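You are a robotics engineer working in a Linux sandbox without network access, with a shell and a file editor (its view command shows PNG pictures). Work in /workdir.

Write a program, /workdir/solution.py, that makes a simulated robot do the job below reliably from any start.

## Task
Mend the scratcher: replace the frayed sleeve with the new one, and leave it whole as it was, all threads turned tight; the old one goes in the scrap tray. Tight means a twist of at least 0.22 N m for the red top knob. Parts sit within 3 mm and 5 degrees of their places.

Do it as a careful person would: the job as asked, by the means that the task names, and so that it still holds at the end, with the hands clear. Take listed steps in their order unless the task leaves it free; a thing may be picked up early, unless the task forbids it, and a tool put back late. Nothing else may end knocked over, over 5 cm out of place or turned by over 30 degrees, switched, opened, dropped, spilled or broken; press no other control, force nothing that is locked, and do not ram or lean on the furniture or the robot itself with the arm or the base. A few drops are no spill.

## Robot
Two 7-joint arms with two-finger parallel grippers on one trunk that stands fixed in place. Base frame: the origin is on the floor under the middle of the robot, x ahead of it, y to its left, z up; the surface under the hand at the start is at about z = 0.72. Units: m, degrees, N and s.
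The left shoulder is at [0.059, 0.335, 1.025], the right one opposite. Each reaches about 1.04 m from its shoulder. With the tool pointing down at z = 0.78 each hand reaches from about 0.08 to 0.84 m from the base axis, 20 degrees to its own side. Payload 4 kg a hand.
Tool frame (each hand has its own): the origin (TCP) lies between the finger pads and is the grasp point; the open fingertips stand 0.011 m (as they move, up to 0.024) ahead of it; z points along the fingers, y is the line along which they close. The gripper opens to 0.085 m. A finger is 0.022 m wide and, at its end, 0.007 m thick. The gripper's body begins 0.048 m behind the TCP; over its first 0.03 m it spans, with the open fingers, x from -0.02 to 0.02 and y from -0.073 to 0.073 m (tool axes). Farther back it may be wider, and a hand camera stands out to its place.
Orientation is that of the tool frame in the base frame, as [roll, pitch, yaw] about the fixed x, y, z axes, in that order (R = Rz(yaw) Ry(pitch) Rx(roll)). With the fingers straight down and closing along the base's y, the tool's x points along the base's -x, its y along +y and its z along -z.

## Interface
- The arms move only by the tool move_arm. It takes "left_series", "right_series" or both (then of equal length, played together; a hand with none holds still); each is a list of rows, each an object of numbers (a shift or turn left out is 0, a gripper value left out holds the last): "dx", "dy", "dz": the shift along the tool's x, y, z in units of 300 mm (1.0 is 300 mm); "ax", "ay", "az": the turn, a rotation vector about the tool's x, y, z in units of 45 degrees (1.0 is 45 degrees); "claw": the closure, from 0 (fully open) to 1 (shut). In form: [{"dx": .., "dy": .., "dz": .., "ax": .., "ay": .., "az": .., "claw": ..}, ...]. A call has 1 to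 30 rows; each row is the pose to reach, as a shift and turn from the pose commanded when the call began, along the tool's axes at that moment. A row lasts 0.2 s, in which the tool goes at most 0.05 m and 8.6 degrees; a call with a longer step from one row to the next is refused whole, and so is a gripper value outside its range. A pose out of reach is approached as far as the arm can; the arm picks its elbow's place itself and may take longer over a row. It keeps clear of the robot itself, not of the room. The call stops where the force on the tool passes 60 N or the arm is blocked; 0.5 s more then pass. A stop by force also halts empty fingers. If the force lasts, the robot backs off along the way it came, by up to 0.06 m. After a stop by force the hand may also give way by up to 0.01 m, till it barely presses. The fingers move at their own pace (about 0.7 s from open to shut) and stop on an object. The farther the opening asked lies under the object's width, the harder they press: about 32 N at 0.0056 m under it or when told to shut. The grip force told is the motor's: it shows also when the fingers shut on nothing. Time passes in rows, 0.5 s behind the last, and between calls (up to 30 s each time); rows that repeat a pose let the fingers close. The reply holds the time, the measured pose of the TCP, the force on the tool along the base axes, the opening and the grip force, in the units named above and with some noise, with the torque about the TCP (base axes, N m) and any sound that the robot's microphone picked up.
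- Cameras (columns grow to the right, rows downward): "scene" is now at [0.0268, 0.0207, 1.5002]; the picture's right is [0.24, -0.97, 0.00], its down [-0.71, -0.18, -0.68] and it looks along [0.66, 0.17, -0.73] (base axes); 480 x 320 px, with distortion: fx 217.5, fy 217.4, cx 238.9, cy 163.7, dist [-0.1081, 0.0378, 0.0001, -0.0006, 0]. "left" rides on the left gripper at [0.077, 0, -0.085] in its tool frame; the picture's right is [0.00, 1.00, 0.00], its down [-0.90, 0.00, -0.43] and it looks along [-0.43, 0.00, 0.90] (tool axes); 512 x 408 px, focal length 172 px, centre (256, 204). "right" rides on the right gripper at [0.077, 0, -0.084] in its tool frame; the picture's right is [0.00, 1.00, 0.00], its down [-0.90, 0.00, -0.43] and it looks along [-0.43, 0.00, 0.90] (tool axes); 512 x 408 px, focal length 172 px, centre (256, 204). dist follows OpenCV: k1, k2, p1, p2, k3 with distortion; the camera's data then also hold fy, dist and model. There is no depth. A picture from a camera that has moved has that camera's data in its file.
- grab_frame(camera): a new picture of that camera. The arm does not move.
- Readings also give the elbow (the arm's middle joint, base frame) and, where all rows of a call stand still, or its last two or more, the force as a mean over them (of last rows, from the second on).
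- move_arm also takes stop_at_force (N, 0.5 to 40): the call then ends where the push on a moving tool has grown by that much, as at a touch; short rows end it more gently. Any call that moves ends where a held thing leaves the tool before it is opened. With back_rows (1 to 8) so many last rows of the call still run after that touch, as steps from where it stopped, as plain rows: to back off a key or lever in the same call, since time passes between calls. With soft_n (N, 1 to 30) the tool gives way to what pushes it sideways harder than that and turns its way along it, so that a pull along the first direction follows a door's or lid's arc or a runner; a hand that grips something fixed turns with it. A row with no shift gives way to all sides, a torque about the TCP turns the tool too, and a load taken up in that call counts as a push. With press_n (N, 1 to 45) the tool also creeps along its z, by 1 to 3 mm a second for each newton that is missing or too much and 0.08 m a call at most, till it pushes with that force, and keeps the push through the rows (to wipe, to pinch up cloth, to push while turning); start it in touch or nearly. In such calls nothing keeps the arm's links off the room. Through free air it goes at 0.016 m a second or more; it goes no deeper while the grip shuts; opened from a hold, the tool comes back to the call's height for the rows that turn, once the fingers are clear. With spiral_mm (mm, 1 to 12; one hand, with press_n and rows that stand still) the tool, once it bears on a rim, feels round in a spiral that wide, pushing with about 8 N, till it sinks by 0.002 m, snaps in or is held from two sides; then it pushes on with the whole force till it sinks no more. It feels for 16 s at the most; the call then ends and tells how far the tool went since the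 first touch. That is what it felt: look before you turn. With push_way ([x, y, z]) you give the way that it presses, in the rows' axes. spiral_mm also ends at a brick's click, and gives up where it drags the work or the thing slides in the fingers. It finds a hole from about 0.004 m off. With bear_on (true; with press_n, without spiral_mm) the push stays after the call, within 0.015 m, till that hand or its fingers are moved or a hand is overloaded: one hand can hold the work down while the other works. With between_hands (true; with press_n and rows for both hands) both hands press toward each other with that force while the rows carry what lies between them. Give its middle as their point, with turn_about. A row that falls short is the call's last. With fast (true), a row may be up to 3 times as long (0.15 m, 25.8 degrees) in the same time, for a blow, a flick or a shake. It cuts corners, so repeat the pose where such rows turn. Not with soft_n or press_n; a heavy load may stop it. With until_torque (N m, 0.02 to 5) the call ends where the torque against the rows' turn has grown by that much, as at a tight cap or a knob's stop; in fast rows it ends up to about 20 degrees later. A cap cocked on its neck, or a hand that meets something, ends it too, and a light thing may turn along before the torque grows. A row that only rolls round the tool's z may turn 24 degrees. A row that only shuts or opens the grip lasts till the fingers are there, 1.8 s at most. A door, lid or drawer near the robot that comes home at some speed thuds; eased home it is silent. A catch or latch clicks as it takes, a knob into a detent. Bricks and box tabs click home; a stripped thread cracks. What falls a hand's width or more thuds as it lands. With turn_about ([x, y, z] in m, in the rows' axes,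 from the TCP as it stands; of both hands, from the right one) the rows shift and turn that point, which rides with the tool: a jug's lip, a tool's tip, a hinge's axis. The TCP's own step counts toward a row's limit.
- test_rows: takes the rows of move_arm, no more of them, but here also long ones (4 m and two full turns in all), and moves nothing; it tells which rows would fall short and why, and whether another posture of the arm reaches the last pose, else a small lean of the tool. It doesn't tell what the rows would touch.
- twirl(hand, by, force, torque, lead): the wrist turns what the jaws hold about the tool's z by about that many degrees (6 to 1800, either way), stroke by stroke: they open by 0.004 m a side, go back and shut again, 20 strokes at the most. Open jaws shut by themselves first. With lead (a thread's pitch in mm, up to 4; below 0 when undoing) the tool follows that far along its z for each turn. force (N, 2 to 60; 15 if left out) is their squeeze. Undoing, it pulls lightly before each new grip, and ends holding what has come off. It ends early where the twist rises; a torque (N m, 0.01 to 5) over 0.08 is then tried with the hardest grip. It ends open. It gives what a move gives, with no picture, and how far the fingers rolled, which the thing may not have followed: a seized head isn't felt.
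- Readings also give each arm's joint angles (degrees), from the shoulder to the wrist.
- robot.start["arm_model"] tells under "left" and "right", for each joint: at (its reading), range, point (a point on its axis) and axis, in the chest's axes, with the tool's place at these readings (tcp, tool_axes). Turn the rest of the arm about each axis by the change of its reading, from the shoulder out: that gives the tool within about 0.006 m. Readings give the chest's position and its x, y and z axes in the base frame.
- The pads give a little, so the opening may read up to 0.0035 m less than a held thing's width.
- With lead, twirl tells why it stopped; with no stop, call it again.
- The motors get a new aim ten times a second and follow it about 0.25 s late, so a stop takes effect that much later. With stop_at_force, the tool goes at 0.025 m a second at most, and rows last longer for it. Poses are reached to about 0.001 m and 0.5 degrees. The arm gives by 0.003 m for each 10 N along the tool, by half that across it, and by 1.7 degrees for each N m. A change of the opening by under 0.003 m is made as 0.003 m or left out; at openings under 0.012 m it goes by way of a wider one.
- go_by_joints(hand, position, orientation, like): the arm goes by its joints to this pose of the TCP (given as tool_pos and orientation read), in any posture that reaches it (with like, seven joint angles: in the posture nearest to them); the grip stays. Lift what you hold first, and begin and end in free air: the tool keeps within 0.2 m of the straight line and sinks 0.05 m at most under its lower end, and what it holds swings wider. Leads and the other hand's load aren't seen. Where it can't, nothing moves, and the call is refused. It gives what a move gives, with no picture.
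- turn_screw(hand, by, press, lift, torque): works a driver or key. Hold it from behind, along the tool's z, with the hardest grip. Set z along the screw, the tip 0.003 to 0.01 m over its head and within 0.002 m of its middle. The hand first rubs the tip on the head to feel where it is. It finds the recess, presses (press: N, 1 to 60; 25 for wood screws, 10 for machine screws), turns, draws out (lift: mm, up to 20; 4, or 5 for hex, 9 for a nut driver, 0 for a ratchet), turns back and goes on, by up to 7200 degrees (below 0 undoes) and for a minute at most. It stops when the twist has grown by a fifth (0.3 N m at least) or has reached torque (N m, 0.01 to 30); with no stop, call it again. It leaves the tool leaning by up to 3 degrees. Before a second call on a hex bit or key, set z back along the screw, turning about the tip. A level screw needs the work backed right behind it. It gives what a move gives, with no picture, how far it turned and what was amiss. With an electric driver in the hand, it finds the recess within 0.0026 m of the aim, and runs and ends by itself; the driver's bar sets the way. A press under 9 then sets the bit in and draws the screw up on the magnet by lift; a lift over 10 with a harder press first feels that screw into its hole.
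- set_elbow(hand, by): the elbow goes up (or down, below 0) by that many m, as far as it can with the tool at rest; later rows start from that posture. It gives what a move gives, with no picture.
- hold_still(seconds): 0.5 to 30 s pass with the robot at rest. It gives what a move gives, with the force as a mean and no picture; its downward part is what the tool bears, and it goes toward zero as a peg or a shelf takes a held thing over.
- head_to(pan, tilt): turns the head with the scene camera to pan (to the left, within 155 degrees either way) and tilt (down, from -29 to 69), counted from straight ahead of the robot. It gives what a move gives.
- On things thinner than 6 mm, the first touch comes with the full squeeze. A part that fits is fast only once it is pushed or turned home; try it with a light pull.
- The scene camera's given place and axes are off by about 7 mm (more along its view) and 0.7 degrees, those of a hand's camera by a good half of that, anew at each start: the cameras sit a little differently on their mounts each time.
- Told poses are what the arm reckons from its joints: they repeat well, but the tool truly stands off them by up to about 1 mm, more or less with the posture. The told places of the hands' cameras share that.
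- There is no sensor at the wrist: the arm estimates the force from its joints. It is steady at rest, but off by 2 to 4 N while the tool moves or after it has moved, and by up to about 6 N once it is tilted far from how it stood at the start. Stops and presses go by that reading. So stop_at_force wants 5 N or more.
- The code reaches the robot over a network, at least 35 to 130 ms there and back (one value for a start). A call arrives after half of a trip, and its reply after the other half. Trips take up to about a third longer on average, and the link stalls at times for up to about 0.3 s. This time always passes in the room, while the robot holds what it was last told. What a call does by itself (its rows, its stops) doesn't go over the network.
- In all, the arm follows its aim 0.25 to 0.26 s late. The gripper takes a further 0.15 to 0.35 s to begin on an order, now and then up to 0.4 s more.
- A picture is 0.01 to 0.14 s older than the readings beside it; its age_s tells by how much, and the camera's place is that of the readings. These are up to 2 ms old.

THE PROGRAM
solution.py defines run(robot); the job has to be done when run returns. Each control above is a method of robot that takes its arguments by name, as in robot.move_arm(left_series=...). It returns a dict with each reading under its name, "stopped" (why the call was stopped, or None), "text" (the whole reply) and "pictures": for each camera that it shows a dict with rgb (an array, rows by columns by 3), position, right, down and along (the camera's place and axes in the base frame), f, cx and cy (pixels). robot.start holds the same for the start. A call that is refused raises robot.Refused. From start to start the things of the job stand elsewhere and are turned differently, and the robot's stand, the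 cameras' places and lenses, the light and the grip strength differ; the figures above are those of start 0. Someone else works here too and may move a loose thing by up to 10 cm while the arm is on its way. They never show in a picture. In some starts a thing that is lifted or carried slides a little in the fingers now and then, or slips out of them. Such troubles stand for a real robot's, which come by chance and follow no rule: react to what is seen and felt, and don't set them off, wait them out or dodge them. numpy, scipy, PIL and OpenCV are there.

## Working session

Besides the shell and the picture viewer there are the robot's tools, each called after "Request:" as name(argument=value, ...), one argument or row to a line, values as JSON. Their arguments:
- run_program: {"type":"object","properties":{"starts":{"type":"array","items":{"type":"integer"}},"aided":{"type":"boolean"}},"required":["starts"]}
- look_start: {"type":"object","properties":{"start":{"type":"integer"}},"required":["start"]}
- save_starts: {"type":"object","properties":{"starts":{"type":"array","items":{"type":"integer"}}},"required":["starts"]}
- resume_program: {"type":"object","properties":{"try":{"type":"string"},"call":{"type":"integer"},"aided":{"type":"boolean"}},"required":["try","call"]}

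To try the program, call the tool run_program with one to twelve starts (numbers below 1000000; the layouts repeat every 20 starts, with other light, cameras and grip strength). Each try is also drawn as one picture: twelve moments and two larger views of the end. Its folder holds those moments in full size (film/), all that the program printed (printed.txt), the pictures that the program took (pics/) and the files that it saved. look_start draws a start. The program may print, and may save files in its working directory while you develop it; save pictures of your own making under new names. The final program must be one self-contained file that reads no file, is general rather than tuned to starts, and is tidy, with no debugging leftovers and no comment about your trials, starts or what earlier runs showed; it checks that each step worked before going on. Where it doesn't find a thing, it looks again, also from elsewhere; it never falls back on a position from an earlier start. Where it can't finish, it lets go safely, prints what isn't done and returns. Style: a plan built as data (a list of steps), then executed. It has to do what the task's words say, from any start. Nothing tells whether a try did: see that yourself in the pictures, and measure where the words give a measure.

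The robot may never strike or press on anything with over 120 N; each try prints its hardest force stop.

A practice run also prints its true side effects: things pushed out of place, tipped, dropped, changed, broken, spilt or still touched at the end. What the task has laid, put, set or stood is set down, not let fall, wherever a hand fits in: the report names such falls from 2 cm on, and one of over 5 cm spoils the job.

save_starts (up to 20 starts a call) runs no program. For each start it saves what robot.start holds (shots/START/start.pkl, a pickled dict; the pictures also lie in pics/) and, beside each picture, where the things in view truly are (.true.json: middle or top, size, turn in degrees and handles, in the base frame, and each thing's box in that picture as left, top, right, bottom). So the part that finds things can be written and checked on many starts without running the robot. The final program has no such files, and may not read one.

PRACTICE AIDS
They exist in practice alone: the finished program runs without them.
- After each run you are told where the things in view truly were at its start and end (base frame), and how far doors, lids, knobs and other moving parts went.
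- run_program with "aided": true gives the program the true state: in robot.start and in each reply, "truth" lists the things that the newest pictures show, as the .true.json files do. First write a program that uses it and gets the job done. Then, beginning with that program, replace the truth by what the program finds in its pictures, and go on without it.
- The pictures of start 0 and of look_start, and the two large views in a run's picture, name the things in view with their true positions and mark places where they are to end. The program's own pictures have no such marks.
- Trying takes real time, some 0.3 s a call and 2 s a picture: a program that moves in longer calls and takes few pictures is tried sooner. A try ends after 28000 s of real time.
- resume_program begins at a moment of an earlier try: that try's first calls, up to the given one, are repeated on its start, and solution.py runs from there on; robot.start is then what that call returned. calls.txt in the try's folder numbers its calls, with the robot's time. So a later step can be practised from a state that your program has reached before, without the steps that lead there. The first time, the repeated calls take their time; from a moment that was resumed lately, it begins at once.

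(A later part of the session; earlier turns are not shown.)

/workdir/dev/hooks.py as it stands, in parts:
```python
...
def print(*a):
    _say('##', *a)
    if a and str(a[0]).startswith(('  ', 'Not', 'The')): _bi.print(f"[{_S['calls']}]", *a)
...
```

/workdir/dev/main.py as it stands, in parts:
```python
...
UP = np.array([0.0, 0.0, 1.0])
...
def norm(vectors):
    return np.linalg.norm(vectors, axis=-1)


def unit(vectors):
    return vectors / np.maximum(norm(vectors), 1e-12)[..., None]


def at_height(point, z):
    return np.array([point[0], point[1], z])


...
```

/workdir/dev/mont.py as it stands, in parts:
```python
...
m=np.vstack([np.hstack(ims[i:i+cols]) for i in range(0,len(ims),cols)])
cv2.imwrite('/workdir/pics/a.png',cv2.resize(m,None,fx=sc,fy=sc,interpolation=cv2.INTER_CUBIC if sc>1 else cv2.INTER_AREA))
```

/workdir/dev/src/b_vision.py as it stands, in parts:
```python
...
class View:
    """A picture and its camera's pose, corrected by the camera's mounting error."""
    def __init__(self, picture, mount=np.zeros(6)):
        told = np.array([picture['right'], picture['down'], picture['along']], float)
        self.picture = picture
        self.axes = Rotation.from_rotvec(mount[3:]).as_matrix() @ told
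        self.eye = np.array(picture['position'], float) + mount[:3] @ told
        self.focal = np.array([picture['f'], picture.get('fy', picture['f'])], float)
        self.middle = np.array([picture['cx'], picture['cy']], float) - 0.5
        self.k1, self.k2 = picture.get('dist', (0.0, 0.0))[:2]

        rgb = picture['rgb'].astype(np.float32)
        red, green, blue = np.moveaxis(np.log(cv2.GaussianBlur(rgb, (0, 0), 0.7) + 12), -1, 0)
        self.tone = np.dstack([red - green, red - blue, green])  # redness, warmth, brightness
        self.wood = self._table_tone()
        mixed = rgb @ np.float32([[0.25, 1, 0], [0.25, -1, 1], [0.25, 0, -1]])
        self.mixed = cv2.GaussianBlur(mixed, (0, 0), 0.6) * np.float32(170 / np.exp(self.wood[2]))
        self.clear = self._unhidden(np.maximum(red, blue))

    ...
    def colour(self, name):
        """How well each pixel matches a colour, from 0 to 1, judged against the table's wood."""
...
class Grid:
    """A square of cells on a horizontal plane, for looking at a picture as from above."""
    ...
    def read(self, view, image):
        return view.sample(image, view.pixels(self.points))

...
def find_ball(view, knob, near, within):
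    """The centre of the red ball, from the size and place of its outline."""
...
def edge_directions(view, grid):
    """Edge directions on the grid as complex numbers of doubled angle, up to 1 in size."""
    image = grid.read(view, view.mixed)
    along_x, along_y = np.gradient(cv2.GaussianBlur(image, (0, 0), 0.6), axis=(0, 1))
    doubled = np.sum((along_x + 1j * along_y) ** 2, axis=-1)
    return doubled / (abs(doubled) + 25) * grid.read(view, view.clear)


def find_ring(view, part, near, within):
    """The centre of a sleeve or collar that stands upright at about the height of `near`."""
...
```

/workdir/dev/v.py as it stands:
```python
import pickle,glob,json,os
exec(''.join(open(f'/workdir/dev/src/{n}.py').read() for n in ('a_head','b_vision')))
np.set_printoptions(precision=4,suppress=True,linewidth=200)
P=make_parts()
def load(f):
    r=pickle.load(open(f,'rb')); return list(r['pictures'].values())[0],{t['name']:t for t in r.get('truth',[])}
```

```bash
        """Grasp a part and lift it clear of the post's height."""
        self.reach_round(arm, part)
        self.close_on(arm, part)
        self.raise_load(arm)

    def raise_load(self, arm):
        centre = arm.load_pose()[0]
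        rise = STUD_TOP + 0.012 + arm.load.below - centre[2]
        if rise > 0 and norm((centre - self.post)[:2]) < 0.05:
            arm.creep(arm.shifted(UP * rise))
        elif rise > 0:
            arm.move(arm.shifted(UP * rise), pace=0.025)

    def carry(self, arm, centre):
        """Bring the raised part upright over a place."""
        part = arm.load
        tilt = lean_of(-arm.load_axis) if part.is_ball else SIDE_TILT
        rotation = arm.upright(attitude(self.heading_for(arm, part, centre, tilt), tilt))
        arm.move(arm.placing(at_height(centre, STUD_TOP + 0.012 + part.below), rotation), pace=0.025)

    def let_go(self, arm, place):
        part, arm.load = arm.load, None
        part.place, part.centre, part.axis = place, arm.load_pose()[0], UP
        arm.grip(OPEN)
        arm.move(self.way_in(*arm.aim)[1], pace=0.02)

    def set_down(self, arm, centre, place):
        """Carry the part to a place, lower it till it stands, let go and see that it stays."""
        part = arm.load
        self.carry(arm, centre)
        arm.creep(arm.placing(centre + UP * 0.025, arm.aim[1]))
        if not arm.lower(0.04) or abs(arm.load_pose()[0][2] - centre[2]) > 0.02:
            raise Trouble(f'the {part.name} did not come to stand at the expected height')
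        self.let_go(arm, place)
        part.centre = at_height(part.centre, centre[2])
        self.track(arm, part)

    # -- the knob's thread

    def loosen(self, arm, knob, turns):
        """Turn the knob anticlockwise in strokes, following it up its thread."""
        left = turns * 360
        while left > 1:
            arm.grip(0.064)
            arm.revolve(knob.centre, -min(arm.room_to_turn(knob.centre, -1), left))
            arm.grip(0.039)
            angle = min(arm.room_to_turn(knob.centre, 1), left)
            rise = min(angle / 360 * PITCH, knob.seat + THREAD_TURNS * PITCH - knob.centre[2])
            if angle < min(left, 20) or arm.revolve(knob.centre, angle, rise):
                raise Trouble('the hand cannot turn the knob')
            knob.centre = knob.centre + UP * rise
            left -= angle

    def turn_down(self, arm, knob, width, most, **options):
        """One clockwise stroke; returns the twist that the knob bore at its end."""
        if arm.room_to_turn(knob.centre, -1) < min(most, 200):
            arm.revolve(knob.centre, arm.room_to_turn(knob.centre, 1))
        arm.grip(width)
        angle = min(most, arm.room_to_turn(knob.centre, -1))
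        drop = np.clip(knob.centre[2] - knob.seat, 0, angle / 360 * PITCH)
        arm.revolve(knob.centre, -angle, -drop, **options)
        knob.centre = knob.centre - UP * drop
        torque = self.link.call('hold_still', seconds=0.5)[f'{arm.side}_ft_torque'][2]
        arm.grip(0.064)
        return torque - self.link.call('hold_still', seconds=0.5)[f'{arm.side}_ft_torque'][2], angle

    def unwind(self, arm, centre):
        """Turn the open hand back to its easy heading."""
        sense = -arm.sign
        if lean_of(arm.aim[1].apply(-UP)) < 5:
            arm.revolve(centre, sense * (arm.easy_swing(centre) - arm.read('joint angles')[6]))

    # -- the steps of the plan

    def survey(self):
        """Find the scratcher and the tray with the head camera, and map the table."""
        for arm in self.arms.values():
            arm.rest()
        for pan, tilt in ((0, 52), (20, 48), (-20, 48), (0, 40), (0, 64)):
            self.link.call('head_to', pan=pan, tilt=tilt)
            view = self.link.look('scene')
            plate = find_plate(view, np.array([0.55, 0.0]), 0.45)
            tray = find_tray(view, np.array([0.55, 0.2]), 0.6)
            if plate and tray:
                self.move_post(*plate[:2])
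                self.tray, self.tray_heading = tray[:2]
                self.draw_map(view)
                return
        raise Trouble('the scratcher or the scrap tray is not to be seen')

    def calibrate(self, side):
        """Work out a hand camera's mounting error from several views of the knob."""
        arm, knob = self.use(self.arms[side]), self.parts['knob']
        views = [(0, 60, 0, 0.17), (0, 65, 0, 0.075), (-25, 35, -75, 0.07), (-25, 35, 75, 0.07), (-45, 45, 0, 0.07)]
        if self.tilts(arm, knob) == 0:
            views += [(-100, 0, 0, 0.048), (70, 0, 0, 0.048)]
        sightings = []
        for change, tilt, roll, back in views:
            swing = arm.easy_swing(knob.centre) * (tilt > 0) + change
            rotation = attitude(arm.heading(knob.centre, swing), tilt, roll)
            position = knob.centre - rotation.apply(UP * back) + UP * 0.025 * (tilt > 0)
            if not arm.reaches(position, rotation):
                continue
            arm.move((position, rotation))
            view = self.link.look(side)
            found = find_ball(view, knob, knob.centre, 0.13)
            if not found:
                raise Trouble('the knob is not to be seen')
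            moved = norm(found[0] - knob.centre)
            self.move_post(found[0])
            if moved > (0.02 if sightings else 0.05):
                raise Trouble('the scratcher is not where it was')
            sightings.append((view, found[0]))
        if len(sightings) < 4:
            raise Trouble(f'the {side} camera got too few views of the knob')
        mount, centre, miss, _ = calibrate(sightings, knob.seat)
        if miss > 0.002:
            raise Trouble(f'the views of the {side} camera disagree')
        arm.mount = mount
        self.move_post(centre)
        knob.centre = centre

    def prepare(self):
        """Calibrate both hands, the one that takes the knob last, and find the new sleeve."""
        arms = sorted(self.arms.values(), key=lambda arm: -arm.distance(self.post))
        self.calibrate(arms[0].side)
        self.calibrate(arms[1].side)
        arms[1].rest()
        plate = self.head_plate()
        if plate:
            self.head_error = plate[0] - self.post
            self.tray = self.tray - self.head_error
        self.search(self.parts['new'])

    def unscrew(self, name):
        knob = self.parts[name]
        arm = self.choose_arm(knob, knob.centre)
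        self.reach_round(arm, knob)
        turns = THREAD_TURNS + 0.6 - (knob.centre[2] - knob.seat) / PITCH * (knob.centre[2] > knob.seat + 0.0015)
        for _ in range(4):
            self.loosen(arm, knob, turns)
            arm.grip(0.064)
            self.unwind(arm, knob.centre)
            self.close_on(arm, knob)
            seated = arm.aim
            if not arm.try_move(arm.shifted(UP * 0.015), pace=0.003, stop_at_force=7):
                self.set_down(arm, self.free_spot(arm, knob, self.post), 'table')
                return
            arm.move(seated)
            arm.load, knob.place, turns = None, 'post', 1.5
        raise Trouble('the knob does not come off')

    def put_aside(self, name):
        part = self.parts[name]
        if part.place == 'unknown':
            self.search(part)
        if part.place == 'post':
            arm = self.choose_arm(part, part.centre)
            self.take(arm, part)
            self.set_down(arm, self.free_spot(arm, part, self.post), 'table')

    def scrap(self, name):
        part = self.parts[name]
        if part.place == 'unknown':
            self.search(part)
        arm = self.use(self.arms['left'])
        self.take(arm, part)
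        self.carry(arm, self.tray + UP * part.below)
        tray = find_tray(self.link.look('scene'), self.tray, 0.15)
        if tray:
            self.tray, self.tray_heading = tray[0] - self.head_error, tray[1]
        self.set_down(arm, self.tray + UP * part.below, 'tray')

    def bring_over_post(self, part):
        if part.place == 'unknown':
            self.search(part)
        seat = at_height(self.post, part.seat)
        arm = self.choose_arm(part, part.centre, seat)
        self.see_post(arm, part)
        self.take(arm, part)
        seat = at_height(self.post, part.seat)
        self.carry(arm, seat)
        self.track_load(arm)
        self.carry(arm, seat)
        plate = self.head_plate()
        if plate and norm((plate[0] - self.post)[:2]) > 0.012:
            self.move_post(*plate)
            raise Trouble('the scratcher has been moved')
        return arm

    def slide_on(self, name):
        part = self.parts[name]
        arm = self.bring_over_post(part)
        for _ in range(4):
            touched = arm.lower(arm.load_pose()[0][2] - part.seat + 0.006, 7.0)
            if touched and arm.load_pose()[0][2] < part.seat + 0.004:
                break
            arm.feel_down(10, 5)
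        else:
            raise Trouble(f'the {part.name} does not go down the post')
        self.let_go(arm, 'post')
        part.centre = at_height(part.centre, part.seat)
        self.track(arm, part)

    def screw_on(self, name):
        knob = self.parts[name]
        arm = self.bring_over_post(knob)
        mouth = knob.seat + THREAD_TURNS * PITCH
        arm.lower(0.03, 5.0)
        for _ in range(3):
            self.track_load(arm)
            if arm.load_pose()[0][2] < mouth + 0.002:
                break
            arm.feel_down(6, 4)
        else:
            raise Trouble('the knob does not find the stud')
        knob.place, knob.centre, arm.load = 'post', arm.load_pose()[0], None
        turned = self.turn_down(arm, knob, 0.039, 360, press_n=4, push_way=arm.aim[1].inv().apply(-UP).tolist())[1]
        while turned < (THREAD_TURNS + 3) * 360:
            twist, angle = self.turn_down(arm, knob, 0.0445, 360)
            print('twist', round(twist, 2), round(turned))
            turned += angle
            if twist > 0.18:
                break
        for _ in range(4):
            if twist > 1.5 * TIGHT:
                break
            twist, _ = self.turn_down(arm, knob, 0.039, 25, step=1.5, until_torque=0.4)
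            print('nip', round(twist, 2))
        arm.grip(OPEN)
        self.unwind(arm, knob.centre)
        arm.move(self.way_in(*arm.aim)[1])
        self.track(arm, knob)

    def stand_clear(self):
        for arm in self.arms.values():
            arm.rest()

    def recover(self):
        """Put down what is held and take the hands out of the things."""
        for arm in self.arms.values():
            if arm.load:
                self.raise_load(arm)
                self.set_down(arm, self.free_spot(arm, arm.load, arm.aim[0]), 'table')
            if not arm.resting:
                arm.grip(OPEN)
                if arm.aim[0][2] < HIGH - 0.02:
                    arm.creep((at_height(arm.aim[0], HIGH - 0.02), arm.aim[1]))


PLAN = [
    ('find the scratcher and the tray', Job.survey, ()),
    ('calibrate the hand cameras', Job.prepare, ()),
    ('unscrew the knob', Job.unscrew, ('knob',)),
    ('take off the blue sleeve', Job.put_aside, ('blue',)),
    ('take off the collar', Job.put_aside, ('collar',)),
    ('put the frayed sleeve in the scrap tray', Job.scrap, ('frayed',)),
    ('put on the new sleeve', Job.slide_on, ('new',)),
    ('put the collar back', Job.slide_on, ('collar',)),
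    ('put the blue sleeve back', Job.slide_on, ('blue',)),
    ('screw the knob on tight', Job.screw_on, ('knob',)),
    ('take the hands away', Job.stand_clear, ()),
]
TRIES = 4


def attempt(job, action, arguments):
    """Do one step, trying again after trouble; tells whether it got done."""
    for _ in range(TRIES):
        try:
            action(job, *arguments)
            return True
        except Trouble as trouble:
            print(f'  {trouble}')
        for _ in range(TRIES):
            try:
                job.recover()
                break
            except Trouble as trouble:
                print(f'  {trouble}')
    return False


def run(robot):
    job = Job(robot)
    for number, (title, action, arguments) in enumerate(PLAN):
        print(title)
        if not attempt(job, action, arguments):
            attempt(job, Job.stand_clear, ())
            print('Not done: ' + '; '.join(step[0] for step in PLAN[number:]) + '.')
            return
    print('The scratcher is mended.')
E
python3 - <<'E'
s=open('b_vision.py').read()
s=s.replace("    return centre, best, share, colour[index]\n","    if best > 0.25 and share > 0.3:\n        return centre, best, share, colour[index]\n")
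open('b_vision.py','w').write(s)
E
cat > ../hooks.py <<'E'


# ================= development hooks =================
import pickle as _pk, sys as _sys, builtins as _bi, time as _time
_S = {'n': 0, 'truth': {}, 'link': None, 'calls': 0, 'rel': None}
_NAMES = {'red knob': 'red top knob'}
_log = open('log.txt', 'w', buffering=1)
def _say(*a):
    t = _S['link'].readings.get('time', 0) if _S['link'] else 0
    _bi.print(f"[{_S['calls']} {t:.0f}s]", *a, file=_log)
def print(*a):
    _say('##', *a)
    if a and str(a[0]).startswith(('  ', 'Not', 'The')): _bi.print(f"[{_S['calls']}]", *a)
def _true(part):
    t = _S['truth'].get(_NAMES.get(part.name, part.name))
    if t is None or 'centre' not in t: return None
    c = np.array(t['centre'])
    return c - UP * 0.0045 * np.cos(np.radians(t['tilt'])) if part.is_ball else c
def _mm(v): return '(' + ' '.join(f'{x*1e3:.1f}' for x in v) + ')'
_call = Link.call
def _call2(self, control, **kw):
    _S['link'] = self; _S['calls'] += 1
    r = _call(self, control, **kw)
    if r.get('truth'): _S['truth'] = {t['name']: t for t in r['truth']}
    if control == 'grab_frame':
        job = _S.get('job'); cam = kw['camera']
        _pk.dump(dict(pictures=r['pictures'], truth=r.get('truth', []), who=[_sys._getframe(i).f_code.co_name for i in range(2, 6)],
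                      mount=job.arms[cam].mount if job and cam != 'scene' else np.zeros(6),
                      readings={k: v for k, v in self.readings.items() if k.startswith(('left_', 'right_'))},
                      parts={k: (p.place, p.centre) for k, p in job.parts.items()} if job else None), open(f"p{_S['calls']:04d}.pkl", 'wb'))
    elif control == 'move_arm':
        h = 'left' if 'left_series' in kw else 'right'; job = _S.get('job'); arm = job.arms[h]; ex = ''
        if arm.load and _true(arm.load) is not None:
            t = _S['truth'][_NAMES.get(arm.load.name, arm.load.name)]
            ex = f" load err {_mm(arm.load_pose()[0] - _true(arm.load))} tilt {t['tilt']} est {lean_of(arm.load_pose()[1]):.1f}"
        heard = [l for l in r['text'].split('\n') if 'heard' in l or 'since the first' in l]
        _say(' mv', _sys._getframe(2).f_code.co_name, h[0], len(kw[h + '_series']), r[h + '_tool_pos'], 'F', r[h + '_contact_force'], 'Tz', r[h + '_ft_torque'][2], 'w', r[h + '_grip_width'], r[h + '_grasp_force'],
             'J', [round(x) for x in r[h + '_joint angles']], (r['stopped'] or '')[:90], *heard, ex)
    return r
Link.call = _call2
_init = Job.__init__
def _init2(self, robot):
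    _S['job'] = self; _init(self, robot)
Job.__init__ = _init2
def _wrap_part(name):
    f = globals()[name]
    def g(view, part, *a, **k):
        r = f(view, part, *a, **k); t = _true(part)
        _say(' see', name, part.name, 'NONE' if not r else (f"{_mm(r[0] - t) if t is not None else np.round(r[0], 4)} " + ' '.join(f'{x:.2f}' for x in r[1:] if np.ndim(x) == 0)))
        return r
    globals()[name] = g
for _n in ('find_ring', 'find_ball', 'find_lying', 'find_held'):
    if _n in globals(): _wrap_part(_n)
_fp = find_plate
def find_plate(view, *a):
    r = _fp(view, *a); t = _S['truth'].get('scratcher base')
    _say(' see plate', 'head' if 'dist' in view.picture else 'hand', 'NONE' if not r else f"{_mm((r[0] - t['centre'])[:2]) if t else np.round(r[0], 4)} " + ' '.join(f'{x:.2f}' for x in r[2:]))
    return r
_cal = calibrate
def calibrate(*a):
    r = _cal(*a); t = _true(_S['job'].parts['knob'])
    _say(' see calib', len(a[0]), _mm(r[0][:3]), np.round(np.degrees(r[0][3:]), 2), _mm(r[1] - t) if t is not None else r[1], _mm([r[2]]), *np.round(r[3:], 3))
    return r
_tl = Job.track_load
def _tl2(self, arm):
    b = arm.load_pose(); _tl(self, arm); c, ax = arm.load_pose(); t = _true(arm.load)
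    _say(' see load', arm.load.name, 'change', _mm(c - b[0]), 'err', _mm(c - t) if t is not None else np.round(c, 4), f'lean {lean_of(ax):.1f}', 'true', _S['truth'].get(_NAMES.get(arm.load.name, arm.load.name), {}).get('tilt'))
Job.track_load = _tl2
E
cat > ../build.sh <<'E'
cd /workdir/dev; cat src/[a-z]_*.py > main.py
if [ "$1" = final ]; then cp main.py ../solution.py; else cat main.py hooks.py $@ > ../solution.py; fi
python3 -m pyflakes main.py 2>/dev/null; python3 -m py_compile ../solution.py; wc -l main.py; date
E
sh ../build.sh
```

```text
1178 main.py
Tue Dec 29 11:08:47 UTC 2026
```

Request:
run_program(
  starts=[0,12,19,7],
  aided=true,
)

```text
start 0: the program ran to its end; ended at 409 s after 159 calls; force stops 0; side effects: none; picture: runs/016_start0/film.png
truly, at the start (base frame, m): scratcher base middle [0.654, 0.107, 0.822], turned -96.0 degrees; new sleeve middle [0.711, -0.093, 0.759], turned 14.0 degrees; wooden collar middle [0.654, 0.107, 0.827], turned -96.0 degrees; blue sleeve middle [0.654, 0.107, 0.873], turned -96.0 degrees; red top knob middle [0.654, 0.107, 0.932], turned -96.0 degrees; frayed sleeve middle [0.654, 0.107, 0.781], turned -96.0 degrees; claw scrap top [0.64, 0.46, 0.724], turned -90.0 degrees
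truly, at the end (base frame, m): scratcher base middle [0.654, 0.107, 0.822], turned -96.0 degrees; new sleeve middle [0.711, -0.093, 0.759], turned 14.0 degrees; wooden collar middle [0.43, -0.099, 0.727], turned -149.0 degrees; blue sleeve middle [0.429, 0.249, 0.748], turned -4.0 degrees; red top knob middle [0.429, 0.139, 0.74], turned -149.0 degrees; frayed sleeve middle [0.636, 0.45, 0.763], turned -68.0 degrees; claw scrap top [0.64, 0.46, 0.724], turned -90.0 degrees; scrap tray middle [0.64, 0.46, 0.737], turned -90.0 degrees
[99]   the blue sleeve slipped out of the left hand
[136]   the frayed sleeve is not to be seen
[142]   the frayed sleeve is not to be seen
[148]   the frayed sleeve is not to be seen
[154]   the frayed sleeve is not to be seen
[159] Not done: put the frayed sleeve in the scrap tray; put on the new sleeve; put the collar back; put the blue sleeve back; screw the knob on tight; take the hands away.

start 12: the program ran to its end; ended at 243 s after 111 calls; force stops 0; side effects: none; picture: runs/016_start12/film.png
truly, at the start (base frame, m): scratcher base middle [0.355, -0.129, 0.822], turned -88.0 degrees; new sleeve middle [0.457, -0.381, 0.759], turned 128.0 degrees; wooden collar middle [0.355, -0.129, 0.827], turned -88.0 degrees; blue sleeve middle [0.355, -0.129, 0.873], turned -88.0 degrees; red top knob middle [0.355, -0.129, 0.932], turned -88.0 degrees; frayed sleeve middle [0.355, -0.129, 0.781], turned -88.0 degrees; claw scrap top [0.49, 0.31, 0.724], turned -90.0 degrees; leaflet middle [0.719, 0.232, 0.853], turned -78.0 degrees
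truly, at the end (base frame, m): scratcher base middle [0.354, -0.13, 0.822], turned -88.0 degrees; new sleeve middle [0.457, -0.381, 0.759], turned 128.0 degrees; wooden collar middle [0.354, -0.13, 0.827], turned -87.0 degrees; blue sleeve middle [0.354, -0.13, 0.873], turned -87.0 degrees; red top knob middle [0.399, 0.218, 0.74], turned -118.0 degrees; frayed sleeve middle [0.354, -0.13, 0.781], turned -87.0 degrees; claw scrap top [0.49, 0.31, 0.724], turned -90.0 degrees; scrap tray middle [0.49, 0.31, 0.737], turned -90.0 degrees; leaflet middle [0.719, 0.232, 0.853], turned -78.0 degrees
[97]   the red knob slipped out of the right hand
[101]   the red knob is not to be seen
[104]   the red knob is not to be seen
[107]   the red knob is not to be seen
[111] Not done: unscrew the knob; take off the blue sleeve; take off the collar; put the frayed sleeve in the scrap tray; put on the new sleeve; put the collar back; put the blue sleeve back; screw the knob on tight; take the hands away.

start 19: the program ran to its end; ended at 390 s after 170 calls; force stops 0; side effects: none; picture: runs/016_start19/film.png
truly, at the start (base frame, m): scratcher base middle [0.682, -0.061, 0.822], turned -13.0 degrees; new sleeve middle [0.755, -0.272, 0.759], turned 109.0 degrees; wooden collar middle [0.682, -0.061, 0.827], turned -13.0 degrees; blue sleeve middle [0.682, -0.061, 0.873], turned -13.0 degrees; red top knob middle [0.682, -0.061, 0.932], turned -13.0 degrees; frayed sleeve middle [0.682, -0.061, 0.781], turned -13.0 degrees; claw scrap top [0.64, 0.36, 0.724], turned -90.0 degrees
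truly, at the end (base frame, m): scratcher base middle [0.682, -0.06, 0.822], turned -13.0 degrees; new sleeve middle [0.755, -0.272, 0.759], turned 109.0 degrees; wooden collar middle [0.45, -0.18, 0.727], turned -1.0 degrees; blue sleeve middle [0.548, -0.28, 0.759], turned -3.0 degrees; red top knob middle [0.45, -0.039, 0.74], turned -27.0 degrees; frayed sleeve middle [0.682, -0.061, 0.781], turned 0.0 degrees; claw scrap top [0.64, 0.36, 0.724], turned -90.0 degrees; scrap tray middle [0.64, 0.36, 0.737], turned -90.0 degrees
[156]   the frayed sleeve is not to be seen
[160]   the frayed sleeve is not to be seen
[163]   the frayed sleeve is not to be seen
[166]   the frayed sleeve is not to be seen
[170] Not done: put the frayed sleeve in the scrap tray; put on the new sleeve; put the collar back; put the blue sleeve back; screw the knob on tight; take the hands away.

start 7: the program ran to its end; ended at 378 s after 166 calls; force stops 0; side effects: none; picture: runs/016_start7/film.png
truly, at the start (base frame, m): scratcher base middle [0.482, 0.044, 0.822], turned -50.0 degrees; new sleeve middle [0.718, -0.238, 0.759], turned 133.0 degrees; wooden collar middle [0.482, 0.044, 0.827], turned -50.0 degrees; blue sleeve middle [0.482, 0.044, 0.873], turned -50.0 degrees; red top knob middle [0.482, 0.044, 0.932], turned -50.0 degrees; frayed sleeve middle [0.482, 0.044, 0.781], turned -50.0 degrees; claw scrap top [0.59, 0.41, 0.724], turned -90.0 degrees
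truly, at the end (base frame, m): scratcher base middle [0.483, 0.045, 0.822], turned -50.0 degrees; new sleeve middle [0.718, -0.238, 0.759], turned 133.0 degrees; wooden collar middle [0.39, 0.398, 0.727], turned -31.0 degrees; blue sleeve middle [0.33, -0.081, 0.759], turned -59.0 degrees; red top knob middle [0.369, 0.239, 0.74], turned -104.0 degrees; frayed sleeve middle [0.587, 0.407, 0.763], turned 1.0 degrees; claw scrap top [0.59, 0.41, 0.724], turned -90.0 degrees; scrap tray middle [0.59, 0.41, 0.737], turned -90.0 degrees
[146]   the frayed sleeve is not to be seen
[150]   the frayed sleeve is not to be seen
[153]   the frayed sleeve is not to be seen
[161]   the frayed sleeve is not to be seen
[166] Not done: put the frayed sleeve in the scrap tray; put on the new sleeve; put the collar back; put the blue sleeve back; screw the knob on tight; take the hands away.
```

```bash
cd /workdir; grep -v " mv " runs/016_start0/log.txt | cut -c1-130 | head -90; for s in 12 19 7; do grep "calib " runs/016_start$s/log.txt; done
```

```text
[0 0s] ## find the scratcher and the tray
[6 11s]  see plate head (-6.9 -6.1) 0.71 0.64
[6 11s] ## calibrate the hand cameras
[8 15s]  see find_ball red knob (1.6 -0.6 -2.8) 0.95
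[10 17s]  see find_ball red knob (0.7 -3.2 -0.2) 1.00
[12 21s]  see find_ball red knob (0.7 -1.1 1.4) 1.00
[14 27s]  see find_ball red knob (-0.9 -2.1 1.5) 1.00
[16 31s]  see find_ball red knob (-0.9 -2.0 0.4) 1.00
[16 31s]  see calib 5 (-0.7 -0.9 4.4) [-0.2   0.04  0.02] (0.7 -0.1 -0.7) (0.4) -0.065
[21 39s]  see find_ball red knob (-1.7 -3.0 -0.4) 1.00
[23 41s]  see find_ball red knob (-3.0 -0.9 1.8) 1.00
[25 46s]  see find_ball red knob (2.7 -1.0 4.2) 1.00
[27 52s]  see find_ball red knob (-3.2 -1.1 -0.3) 0.98
[29 56s]  see find_ball red knob (-0.5 -4.3 3.1) 1.00
[31 61s]  see find_ball red knob (4.6 0.4 3.2) 1.00
[34 67s]  see find_ball red knob (-2.4 -3.7 3.2) 1.00
[34 67s]  see calib 7 (-3.2 1.3 5.5) [-0.27  0.01 -0.12] (1.1 -1.3 -0.6) (0.5) -0.061
[38 73s]  see plate head (-7.0 -6.0) 0.71 0.71
[39 73s]  see find_ring new sleeve (0.2 -1.1 -0.0) 0.79 0.78 0.97
[39 73s] ## unscrew the knob
[41 77s]  see find_ball red knob (1.2 -0.9 -1.5) 1.00
[41 77s]  see plate hand (0.9 -0.1) 0.64 0.54
[43 79s]  see find_ball red knob (0.8 -1.2 -0.9) 0.98
[43 79s]  see plate hand (1.0 -0.7) 0.68 0.47
[89 221s]  see find_ball red knob (1.2 -1.4 -1.9) 1.00
[89 221s] ## take off the blue sleeve
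[91 226s]  see find_ring blue sleeve (1.3 -0.2 -0.1) 0.79 0.80 0.87
[91 226s]  see plate hand (2.0 -0.8) 0.60 0.84
[93 230s]  see find_ring blue sleeve (0.7 0.7 -0.5) 0.75 0.66 0.84
[93 230s]  see plate hand (2.0 -0.8) 0.40 0.72
[95 233s]  see find_ring blue sleeve (1.2 -1.0 -0.9) 0.81 0.45 0.94
[95 233s]  see plate hand NONE
[99 247s] ##   the blue sleeve slipped out of the left hand
[105 260s]  see find_ring blue sleeve NONE
[106 260s]  see find_ring blue sleeve (6.5 -0.0 11.0) 0.29 0.48 0.87
[106 260s] ## take off the collar
[108 263s]  see find_ring wooden collar (0.4 0.8 -0.0) 0.52 0.78 1.00
[108 263s]  see plate hand (0.7 -1.0) 0.71 0.95
[110 269s]  see find_ring wooden collar (-0.4 1.7 -0.1) 0.52 0.63 1.00
[110 269s]  see plate hand (-1.4 -0.7) 0.53 0.59
[112 272s]  see find_ring wooden collar (0.4 0.4 -0.4) 0.59 0.68 1.00
[112 272s]  see plate hand (-1.0 1.0) 0.33 0.69
[120 296s]  see find_ring wooden collar (1.3 1.4 -0.1) 0.70 0.60 1.00
[120 296s] ## put the frayed sleeve in the scrap tray
[122 300s]  see find_ring frayed sleeve (0.3 -0.4 -0.1) 0.32 0.73 0.61
[122 300s]  see plate hand (0.3 -1.5) 0.77 0.89
[124 307s]  see find_ring frayed sleeve (-0.7 1.1 -0.2) 0.40 0.42 0.51
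[124 307s]  see plate hand NONE
[126 311s]  see find_ring frayed sleeve (-0.8 -0.2 -0.3) 0.38 0.42 0.86
[126 311s]  see plate hand (-1.9 2.0) 0.40 0.73
[136 339s]  see find_ring frayed sleeve NONE
[136 339s] ##   the frayed sleeve is not to be seen
[140 349s]  see find_ring frayed sleeve (-16.0 10.7 -0.0) 0.27 0.38 0.41
[142 357s]  see find_ring frayed sleeve NONE
[142 357s] ##   the frayed sleeve is not to be seen
[146 368s]  see find_ring frayed sleeve (-18.2 13.9 -0.0) 0.27 0.35 0.45
[148 376s]  see find_ring frayed sleeve NONE
[148 376s] ##   the frayed sleeve is not to be seen
[152 386s]  see find_ring frayed sleeve (-16.2 11.1 -0.0) 0.32 0.44 0.45
[154 394s]  see find_ring frayed sleeve NONE
[154 394s] ##   the frayed sleeve is not to be seen
[159 408s] ## Not done: put the frayed sleeve in the scrap tray; put on the new sleeve; put the collar back; put the blue sleeve b
[21 50s]  see calib 7 (3.4 0.5 -4.5) [-0.03  0.11  0.09] (-1.1 -0.6 -0.7) (0.5) -0.078
[39 87s]  see calib 7 (-2.0 -1.5 1.6) [-0.31 -0.06 -0.06] (0.3 0.7 -0.4) (0.6) -0.043
[16 30s]  see calib 5 (-2.1 -0.4 2.4) [ 0.11 -0.07 -0.  ] (0.9 0.5 -0.6) (0.5) -0.105
[29 53s]  see calib 5 (2.5 -0.7 4.1) [ 0.12 -0.01 -0.01] (1.0 1.9 -0.5) (0.5) -0.081
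[21 43s]  see calib 7 (-0.4 -1.6 -8.0) [-0.02 -0.1   0.14] (-1.3 0.5 -0.7) (0.9) -0.069
[39 80s]  see calib 7 (-1.7 -0.2 -7.5) [-0.15  0.25  0.06] (1.6 1.9 -0.1) (0.8) -0.078
```

```bash
cd /workdir; grep -B9 "slipped" runs/016_start0/log.txt | cut -c1-260;  grep -B16 "slipped" runs/016_start12/log.txt | cut -c1-260
```

```text
[93 230s]  see find_ring blue sleeve (0.7 0.7 -0.5) 0.75 0.66 0.84
[93 230s]  see plate hand (2.0 -0.8) 0.40 0.72
[94 233s]  mv try_move l 7 [0.6542, 0.1069, 0.8876] F [4.8, 1.7, 2.2] Tz -0.52 w 0.0851 0.1 J [-41, 80, -74, 100, 39, 12, 47]  
[95 233s]  see find_ring blue sleeve (1.2 -1.0 -0.9) 0.81 0.45 0.94
[95 233s]  see plate hand NONE
[96 236s]  mv grip l 1 [0.6544, 0.1074, 0.8874] F [4.8, 1.3, 2.3] Tz -0.47 w 0.0557 31.4 J [-41, 80, -74, 100, 39, 12, 47]  
[97 240s]  mv try_move l 11 [0.6545, 0.1076, 0.9906] F [5.1, 0.6, 0.2] Tz -0.51 w 0.0557 31.3 J [-43, 70, -81, 97, 33, 19, 42]   load err (1.2 0.2 -0.7) tilt 0 est 0.0
[98 243s]  mv try_move l 11 [0.4691, 0.3014, 0.99] F [6.7, -1.2, -0.5] Tz -0.7 w 0.0557 31.4 J [-76, 84, -99, 106, 28, 56, 62]   load err (1.4 -0.1 -1.3) tilt 0 est 0.0
[99 247s]  mv try_move l 20 [0.4696, 0.3009, 0.9057] F [5.3, -2.0, 1.3] Tz -0.52 w 0.0448 0.0 J [-76, 92, -92, 108, 35, 53, 66] stopped in row 9 (left hand): the held thing left the tool; the commanded pose is now the  heard: thud  load err (35.9 91.4 119.4) t
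[99 247s] ##   the blue sleeve slipped out of the left hand
[82 197s]  mv revolve r 10 [0.356, -0.1294, 0.9393] F [-0.6, -0.5, 0.9] Tz -0.13 w 0.064 0.1 J [91, 39, 91, 113, -41, 73, -73]  
[83 199s]  mv grip r 1 [0.3537, -0.1295, 0.9394] F [-2.8, -0.7, 1.6] Tz -0.06 w 0.0463 24.9 J [91, 39, 90, 113, -41, 73, -73]  
[84 202s]  mv revolve r 10 [0.3543, -0.1299, 0.9408] F [-6.2, -1.4, 2.8] Tz -0.14 w 0.0463 24.9 J [-18, 38, -81, 110, 40, 69, 73]  
[85 204s]  mv grip r 1 [0.3542, -0.1298, 0.9409] F [-1.3, 1.6, 0.3] Tz -0.13 w 0.064 0.1 J [-18, 38, -81, 110, 40, 69, 73]  
[86 208s]  mv revolve r 10 [0.3555, -0.1293, 0.9405] F [0.4, -0.1, 0.4] Tz -0.12 w 0.064 0.1 J [92, 39, 91, 113, -41, 73, -73]  
[87 210s]  mv grip r 1 [0.3542, -0.1297, 0.9397] F [-3.8, 0.3, 1.2] Tz -0.04 w 0.0463 24.8 J [91, 39, 91, 113, -41, 73, -73]  
[88 214s]  mv revolve r 10 [0.3541, -0.1301, 0.9423] F [-5.0, -2.1, 0.2] Tz -0.03 w 0.0463 25.3 J [-18, 38, -81, 110, 40, 68, 73]  
[89 216s]  mv grip r 1 [0.3544, -0.1298, 0.9433] F [1.3, -0.1, -0.5] Tz -0.1 w 0.0644 0.0 J [-19, 37, -81, 111, 41, 68, 73]  
[90 218s]  mv revolve r 6 [0.3555, -0.1298, 0.9417] F [0.3, -0.3, 0.4] Tz -0.09 w 0.0644 0.0 J [48, 14, 17, 112, -5, 55, -1]  
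[91 220s]  mv grip r 1 [0.3552, -0.1294, 0.9407] F [-0.6, 1.0, 0.6] Tz -0.12 w 0.0468 25.9 J [48, 14, 17, 112, -5, 54, -1]  
[92 222s]  mv revolve r 6 [0.3536, -0.1298, 0.9417] F [-7.0, 0.5, 1.6] Tz -0.15 w 0.0463 24.8 J [-15, 30, -70, 110, 32, 63, 83]  
[93 224s]  mv grip r 1 [0.3537, -0.1298, 0.9419] F [-0.8, 1.2, -0.1] Tz -0.12 w 0.0644 0.0 J [-15, 30, -70, 110, 32, 63, 83]  
[94 224s]  mv revolve r 1 [0.3556, -0.1296, 0.9408] F [-1.4, 0.5, 0.1] Tz -0.05 w 0.0644 0.0 J [-15, 30, -70, 110, 32, 63, 84]  
[95 226s]  mv grip r 1 [0.355, -0.1303, 0.9409] F [-1.4, -2.3, 1.2] Tz -0.15 w 0.0461 24.9 J [-15, 30, -70, 110, 32, 63, 84]  
[96 228s]  mv try_move r 6 [0.3555, -0.1295, 0.956] F [0.1, 1.0, -0.9] Tz -0.15 w 0.0461 24.8 J [-16, 29, -72, 108, 31, 66, 85]   load err (0.1 -0.3 0.6) tilt 0 est 0.1
[97 229s]  mv try_move r 10 [0.3372, -0.0369, 0.956] F [-0.1, 0.9, 0.7] Tz -0.09 w 0.0396 0.1 J [6, 31, -61, 100, 30, 67, 62] stopped in row 5 (right hand): the held thing left the tool; the commanded pose is now the heard: thud  load err (-16.1 -176.7 200.7) 
[97 229s] ##   the red knob slipped out of the right hand
```

```bash
cd /workdir; cat > dev/show.py <<'E'
import cv2,numpy as np,sys,pickle,glob
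cols=int(sys.argv[1]); sc=float(sys.argv[2]); ims=[]
for n in sys.argv[3:]:
    run,st,k=n.split(':'); d=glob.glob(f'/workdir/runs/{int(run):03d}_start{st}')[0]
    im=list(pickle.load(open(f'{d}/p{int(k):04d}.pkl','rb'))['pictures'].values())[0]['rgb'][...,::-1]
    c=np.zeros((408,512,3),np.uint8); h,w=min(408,im.shape[0]),min(512,im.shape[1]); c[:h,:w]=im[:h,:w]
    cv2.putText(c,n,(5,18),0,0.6,(0,255,255),2); ims.append(c)
while len(ims)%cols: ims.append(ims[0]*0)
m=np.vstack([np.hstack(ims[i:i+cols]) for i in range(0,len(ims),cols)])
cv2.imwrite('/workdir/pics/a.png',cv2.resize(m,None,fx=sc,fy=sc,interpolation=cv2.INTER_CUBIC if sc>1 else cv2.INTER_AREA))
E
python3 dev/show.py 3 1 16:0:136 16:19:156 16:7:146 16:0:106 16:0:105 16:0:124
```

```text
(no output)
```

View /workdir/pics/a.png

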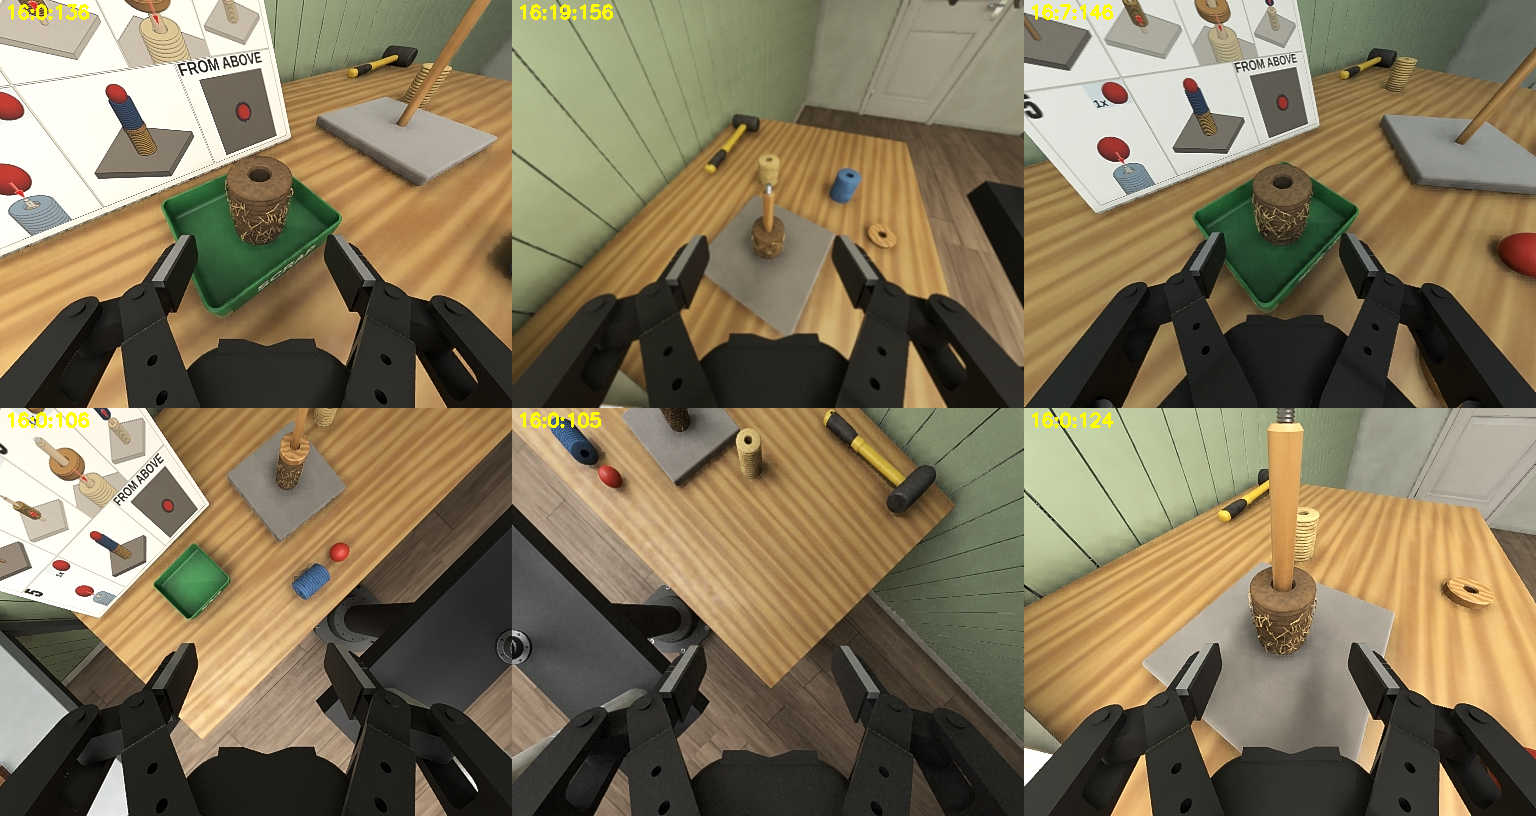

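```bash
cd /workdir; cat >> dev/v.py <<'E'
def pic(run,st,k):
    r=pickle.load(open(glob.glob(f'/workdir/runs/{run:03d}_start{st}')[0]+f'/p{k:04d}.pkl','rb')); return r
def vw(r,raw=False):
    m=np.zeros(7); 
    if not raw: m[:len(r['mount'])]=r['mount']
    return View(list(r['pictures'].values())[0],m)
def tru(r): return {t['name']:t for t in r['truth']}
def allpics(pat,who=None):
    for f in sorted(glob.glob(f'/workdir/runs/{pat}/p[0-9]*.pkl')):
        r=pickle.load(open(f,'rb'))
        if who is None or any(w in r['who'] for w in who.split()):
            d,n=f.split('/')[-2:]; yield f"{int(d[:3])}:{d.split('start')[1]}:{int(n[1:5])}",r
E
sed -i 's/Rotation.from_rotvec(mount\[3:\])/Rotation.from_rotvec(mount[3:6])/' dev/src/b_vision.py
cat > dev/t3.py <<'E'
exec(open('dev/v.py').read())
v=vw(pic(16,0,136)); print('mask at sleeve',v.clear[175,240],v.clear[200,260])
for st in (0,7,12,19):
  for side in ('left','right'):
    S=[]
    for n,r in allpics(f'016_start{st}','calibrate'):
        if side not in r['pictures']: continue
        v=vw(r,True); t=np.array(tru(r)['scratcher base']['centre']); S.append((v,find_ball(v,P['knob'],at_height(t,0.927),0.1)[0]))
    def misses(x):
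        rows=[]
        for view,seen in S:
            local=view.axes@(seen-view.eye)
            miss=Rotation.from_rotvec(x[3:6]).apply(view.axes@(x[6:9]-view.eye)-x[:3])-local*(1+x[9]*norm(local)+x[10])
            rows.append(miss-0.6*(miss@unit(local))*unit(local))
        return np.array(rows)
    out=f'{st} {side}'
    for a,b in((0.2,1e-5),(1e-5,0.03),(0.2,0.03)):
        s=least_squares(lambda x:np.r_[misses(x).ravel()/4e-4,x[:3]/.004,x[3:6]/.007,(x[8]-.9273)/.0007,x[9]/a,x[10]/b],np.r_[np.zeros(6),S[0][1],0,0])
        out+=f' | {s.cost:.1f} k{s.x[9]:.3f} s{s.x[10]:.4f} e{np.round((s.x[6:9]-at_height(t,.927))*1e3,1)}'
    print(out)
E
python3 dev/t3.py
```

```text
mask at sleeve 1.0 1.0
0 left | 4.2 k-0.065 s0.0000 e[ 1.1 -1.3 -0. ] | 5.8 k-0.000 s-0.0199 e[ 1.1 -1.4  0.1] | 3.9 k-0.101 s0.0143 e[ 1.1 -1.3 -0.1]
0 right | 2.0 k-0.069 s0.0000 e[ 0.7 -0.2 -0.1] | 3.5 k-0.000 s-0.0220 e[ 0.7 -0.2 -0. ] | 1.8 k-0.095 s0.0104 e[ 0.7 -0.2 -0.2]
7 left | 6.4 k-0.081 s-0.0000 e[1.5 1.9 0.5] | 6.7 k-0.000 s-0.0301 e[1.6 1.9 0.7] | 6.2 k-0.050 s-0.0128 e[1.5 1.9 0.6]
7 right | 12.1 k-0.073 s-0.0000 e[-1.3  0.5 -0.1] | 11.9 k-0.000 s-0.0275 e[-1.3  0.5  0. ] | 11.7 k-0.032 s-0.0163 e[-1.3  0.5 -0. ]
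12 left | 2.9 k-0.081 s-0.0000 e[-1.1 -0.6 -0.1] | 3.1 k-0.000 s-0.0302 e[-1.1 -0.6  0.1] | 2.6 k-0.049 s-0.0131 e[-1.1 -0.6 -0. ]
12 right | 3.4 k-0.046 s0.0000 e[0.3 0.7 0.2] | 4.2 k-0.000 s-0.0142 e[0.3 0.7 0.2] | 3.3 k-0.066 s0.0081 e[0.3 0.7 0.1]
19 left | 1.9 k-0.113 s-0.0000 e[0.8 0.6 0. ] | 3.6 k-0.000 s-0.0378 e[0.9 0.5 0.3] | 1.8 k-0.103 s-0.0043 e[0.8 0.5 0.1]
19 right | 2.7 k-0.088 s0.0000 e[0.9 1.8 0.1] | 4.1 k-0.000 s-0.0288 e[0.9 1.8 0.3] | 2.7 k-0.092 s0.0018 e[0.9 1.8 0.1]
```

```bash
cd /workdir; cat > dev/t4.py <<'E'
s=open('dev/v.py').read().replace(".read() for n",".read().replace('if best > 0.25 and share > 0.3:','if True:') for n"); exec(s)
ims=[]
for run,st,k in((16,0,136),(16,7,146),(16,19,156),(16,0,124),(16,0,142)):
    r=pic(run,st,k); v=vw(r); t=np.array(tru(r)['frayed sleeve']['centre'])
    for w in(0.002,0.12):
        q=find_ring(v,P['frayed'],t,w); print(k,w,np.round((q[0]-t)*1e3,1),np.round(q[1:],2))
    g=Grid(t+UP*0.039,0.06,0.001); a=g.read(v,v.picture['rgb'])[...,::-1]; c=g.read(v,v.colour('brown')); d=edge_directions(v,g)
    hs=cv2.cvtColor(np.dstack([(np.angle(d)/2/np.pi*180)%180,d.real*0+255,abs(d)*255]).astype(np.uint8),cv2.COLOR_HSV2BGR)
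    ims.append(np.vstack([a,np.dstack([c*255]*3).astype(np.uint8),hs]))
cv2.imwrite('pics/a.png',cv2.resize(np.hstack(ims),None,fx=2,fy=2))
E
python3 dev/t4.py
```

```text
136 0.002 [-1.1  0.3 -0.1] [0.16 0.38 0.13]
136 0.12 [-18.1  10.8   0. ] [0.25 0.21 0.57]
146 0.002 [-0.4  2.4 -0.1] [0.22 0.63 0.17]
146 0.12 [-0.2  2.4 -0.1] [0.22 0.62 0.18]
156 0.002 [ 1.2  0.7 -0. ] [0.24 0.56 0.75]
156 0.12 [ 1.2  0.7 -0. ] [0.24 0.56 0.75]
124 0.002 [-0.5  1.3 -0.2] [0.38 0.45 0.51]
124 0.12 [-0.8  1.2 -0.2] [0.41 0.44 0.5 ]
142 0.002 [-2.1  0.5 -0.2] [0.14 0.39 0.13]
142 0.12 [-19.3  10.1   0. ] [0.23 0.28 0.57]
```

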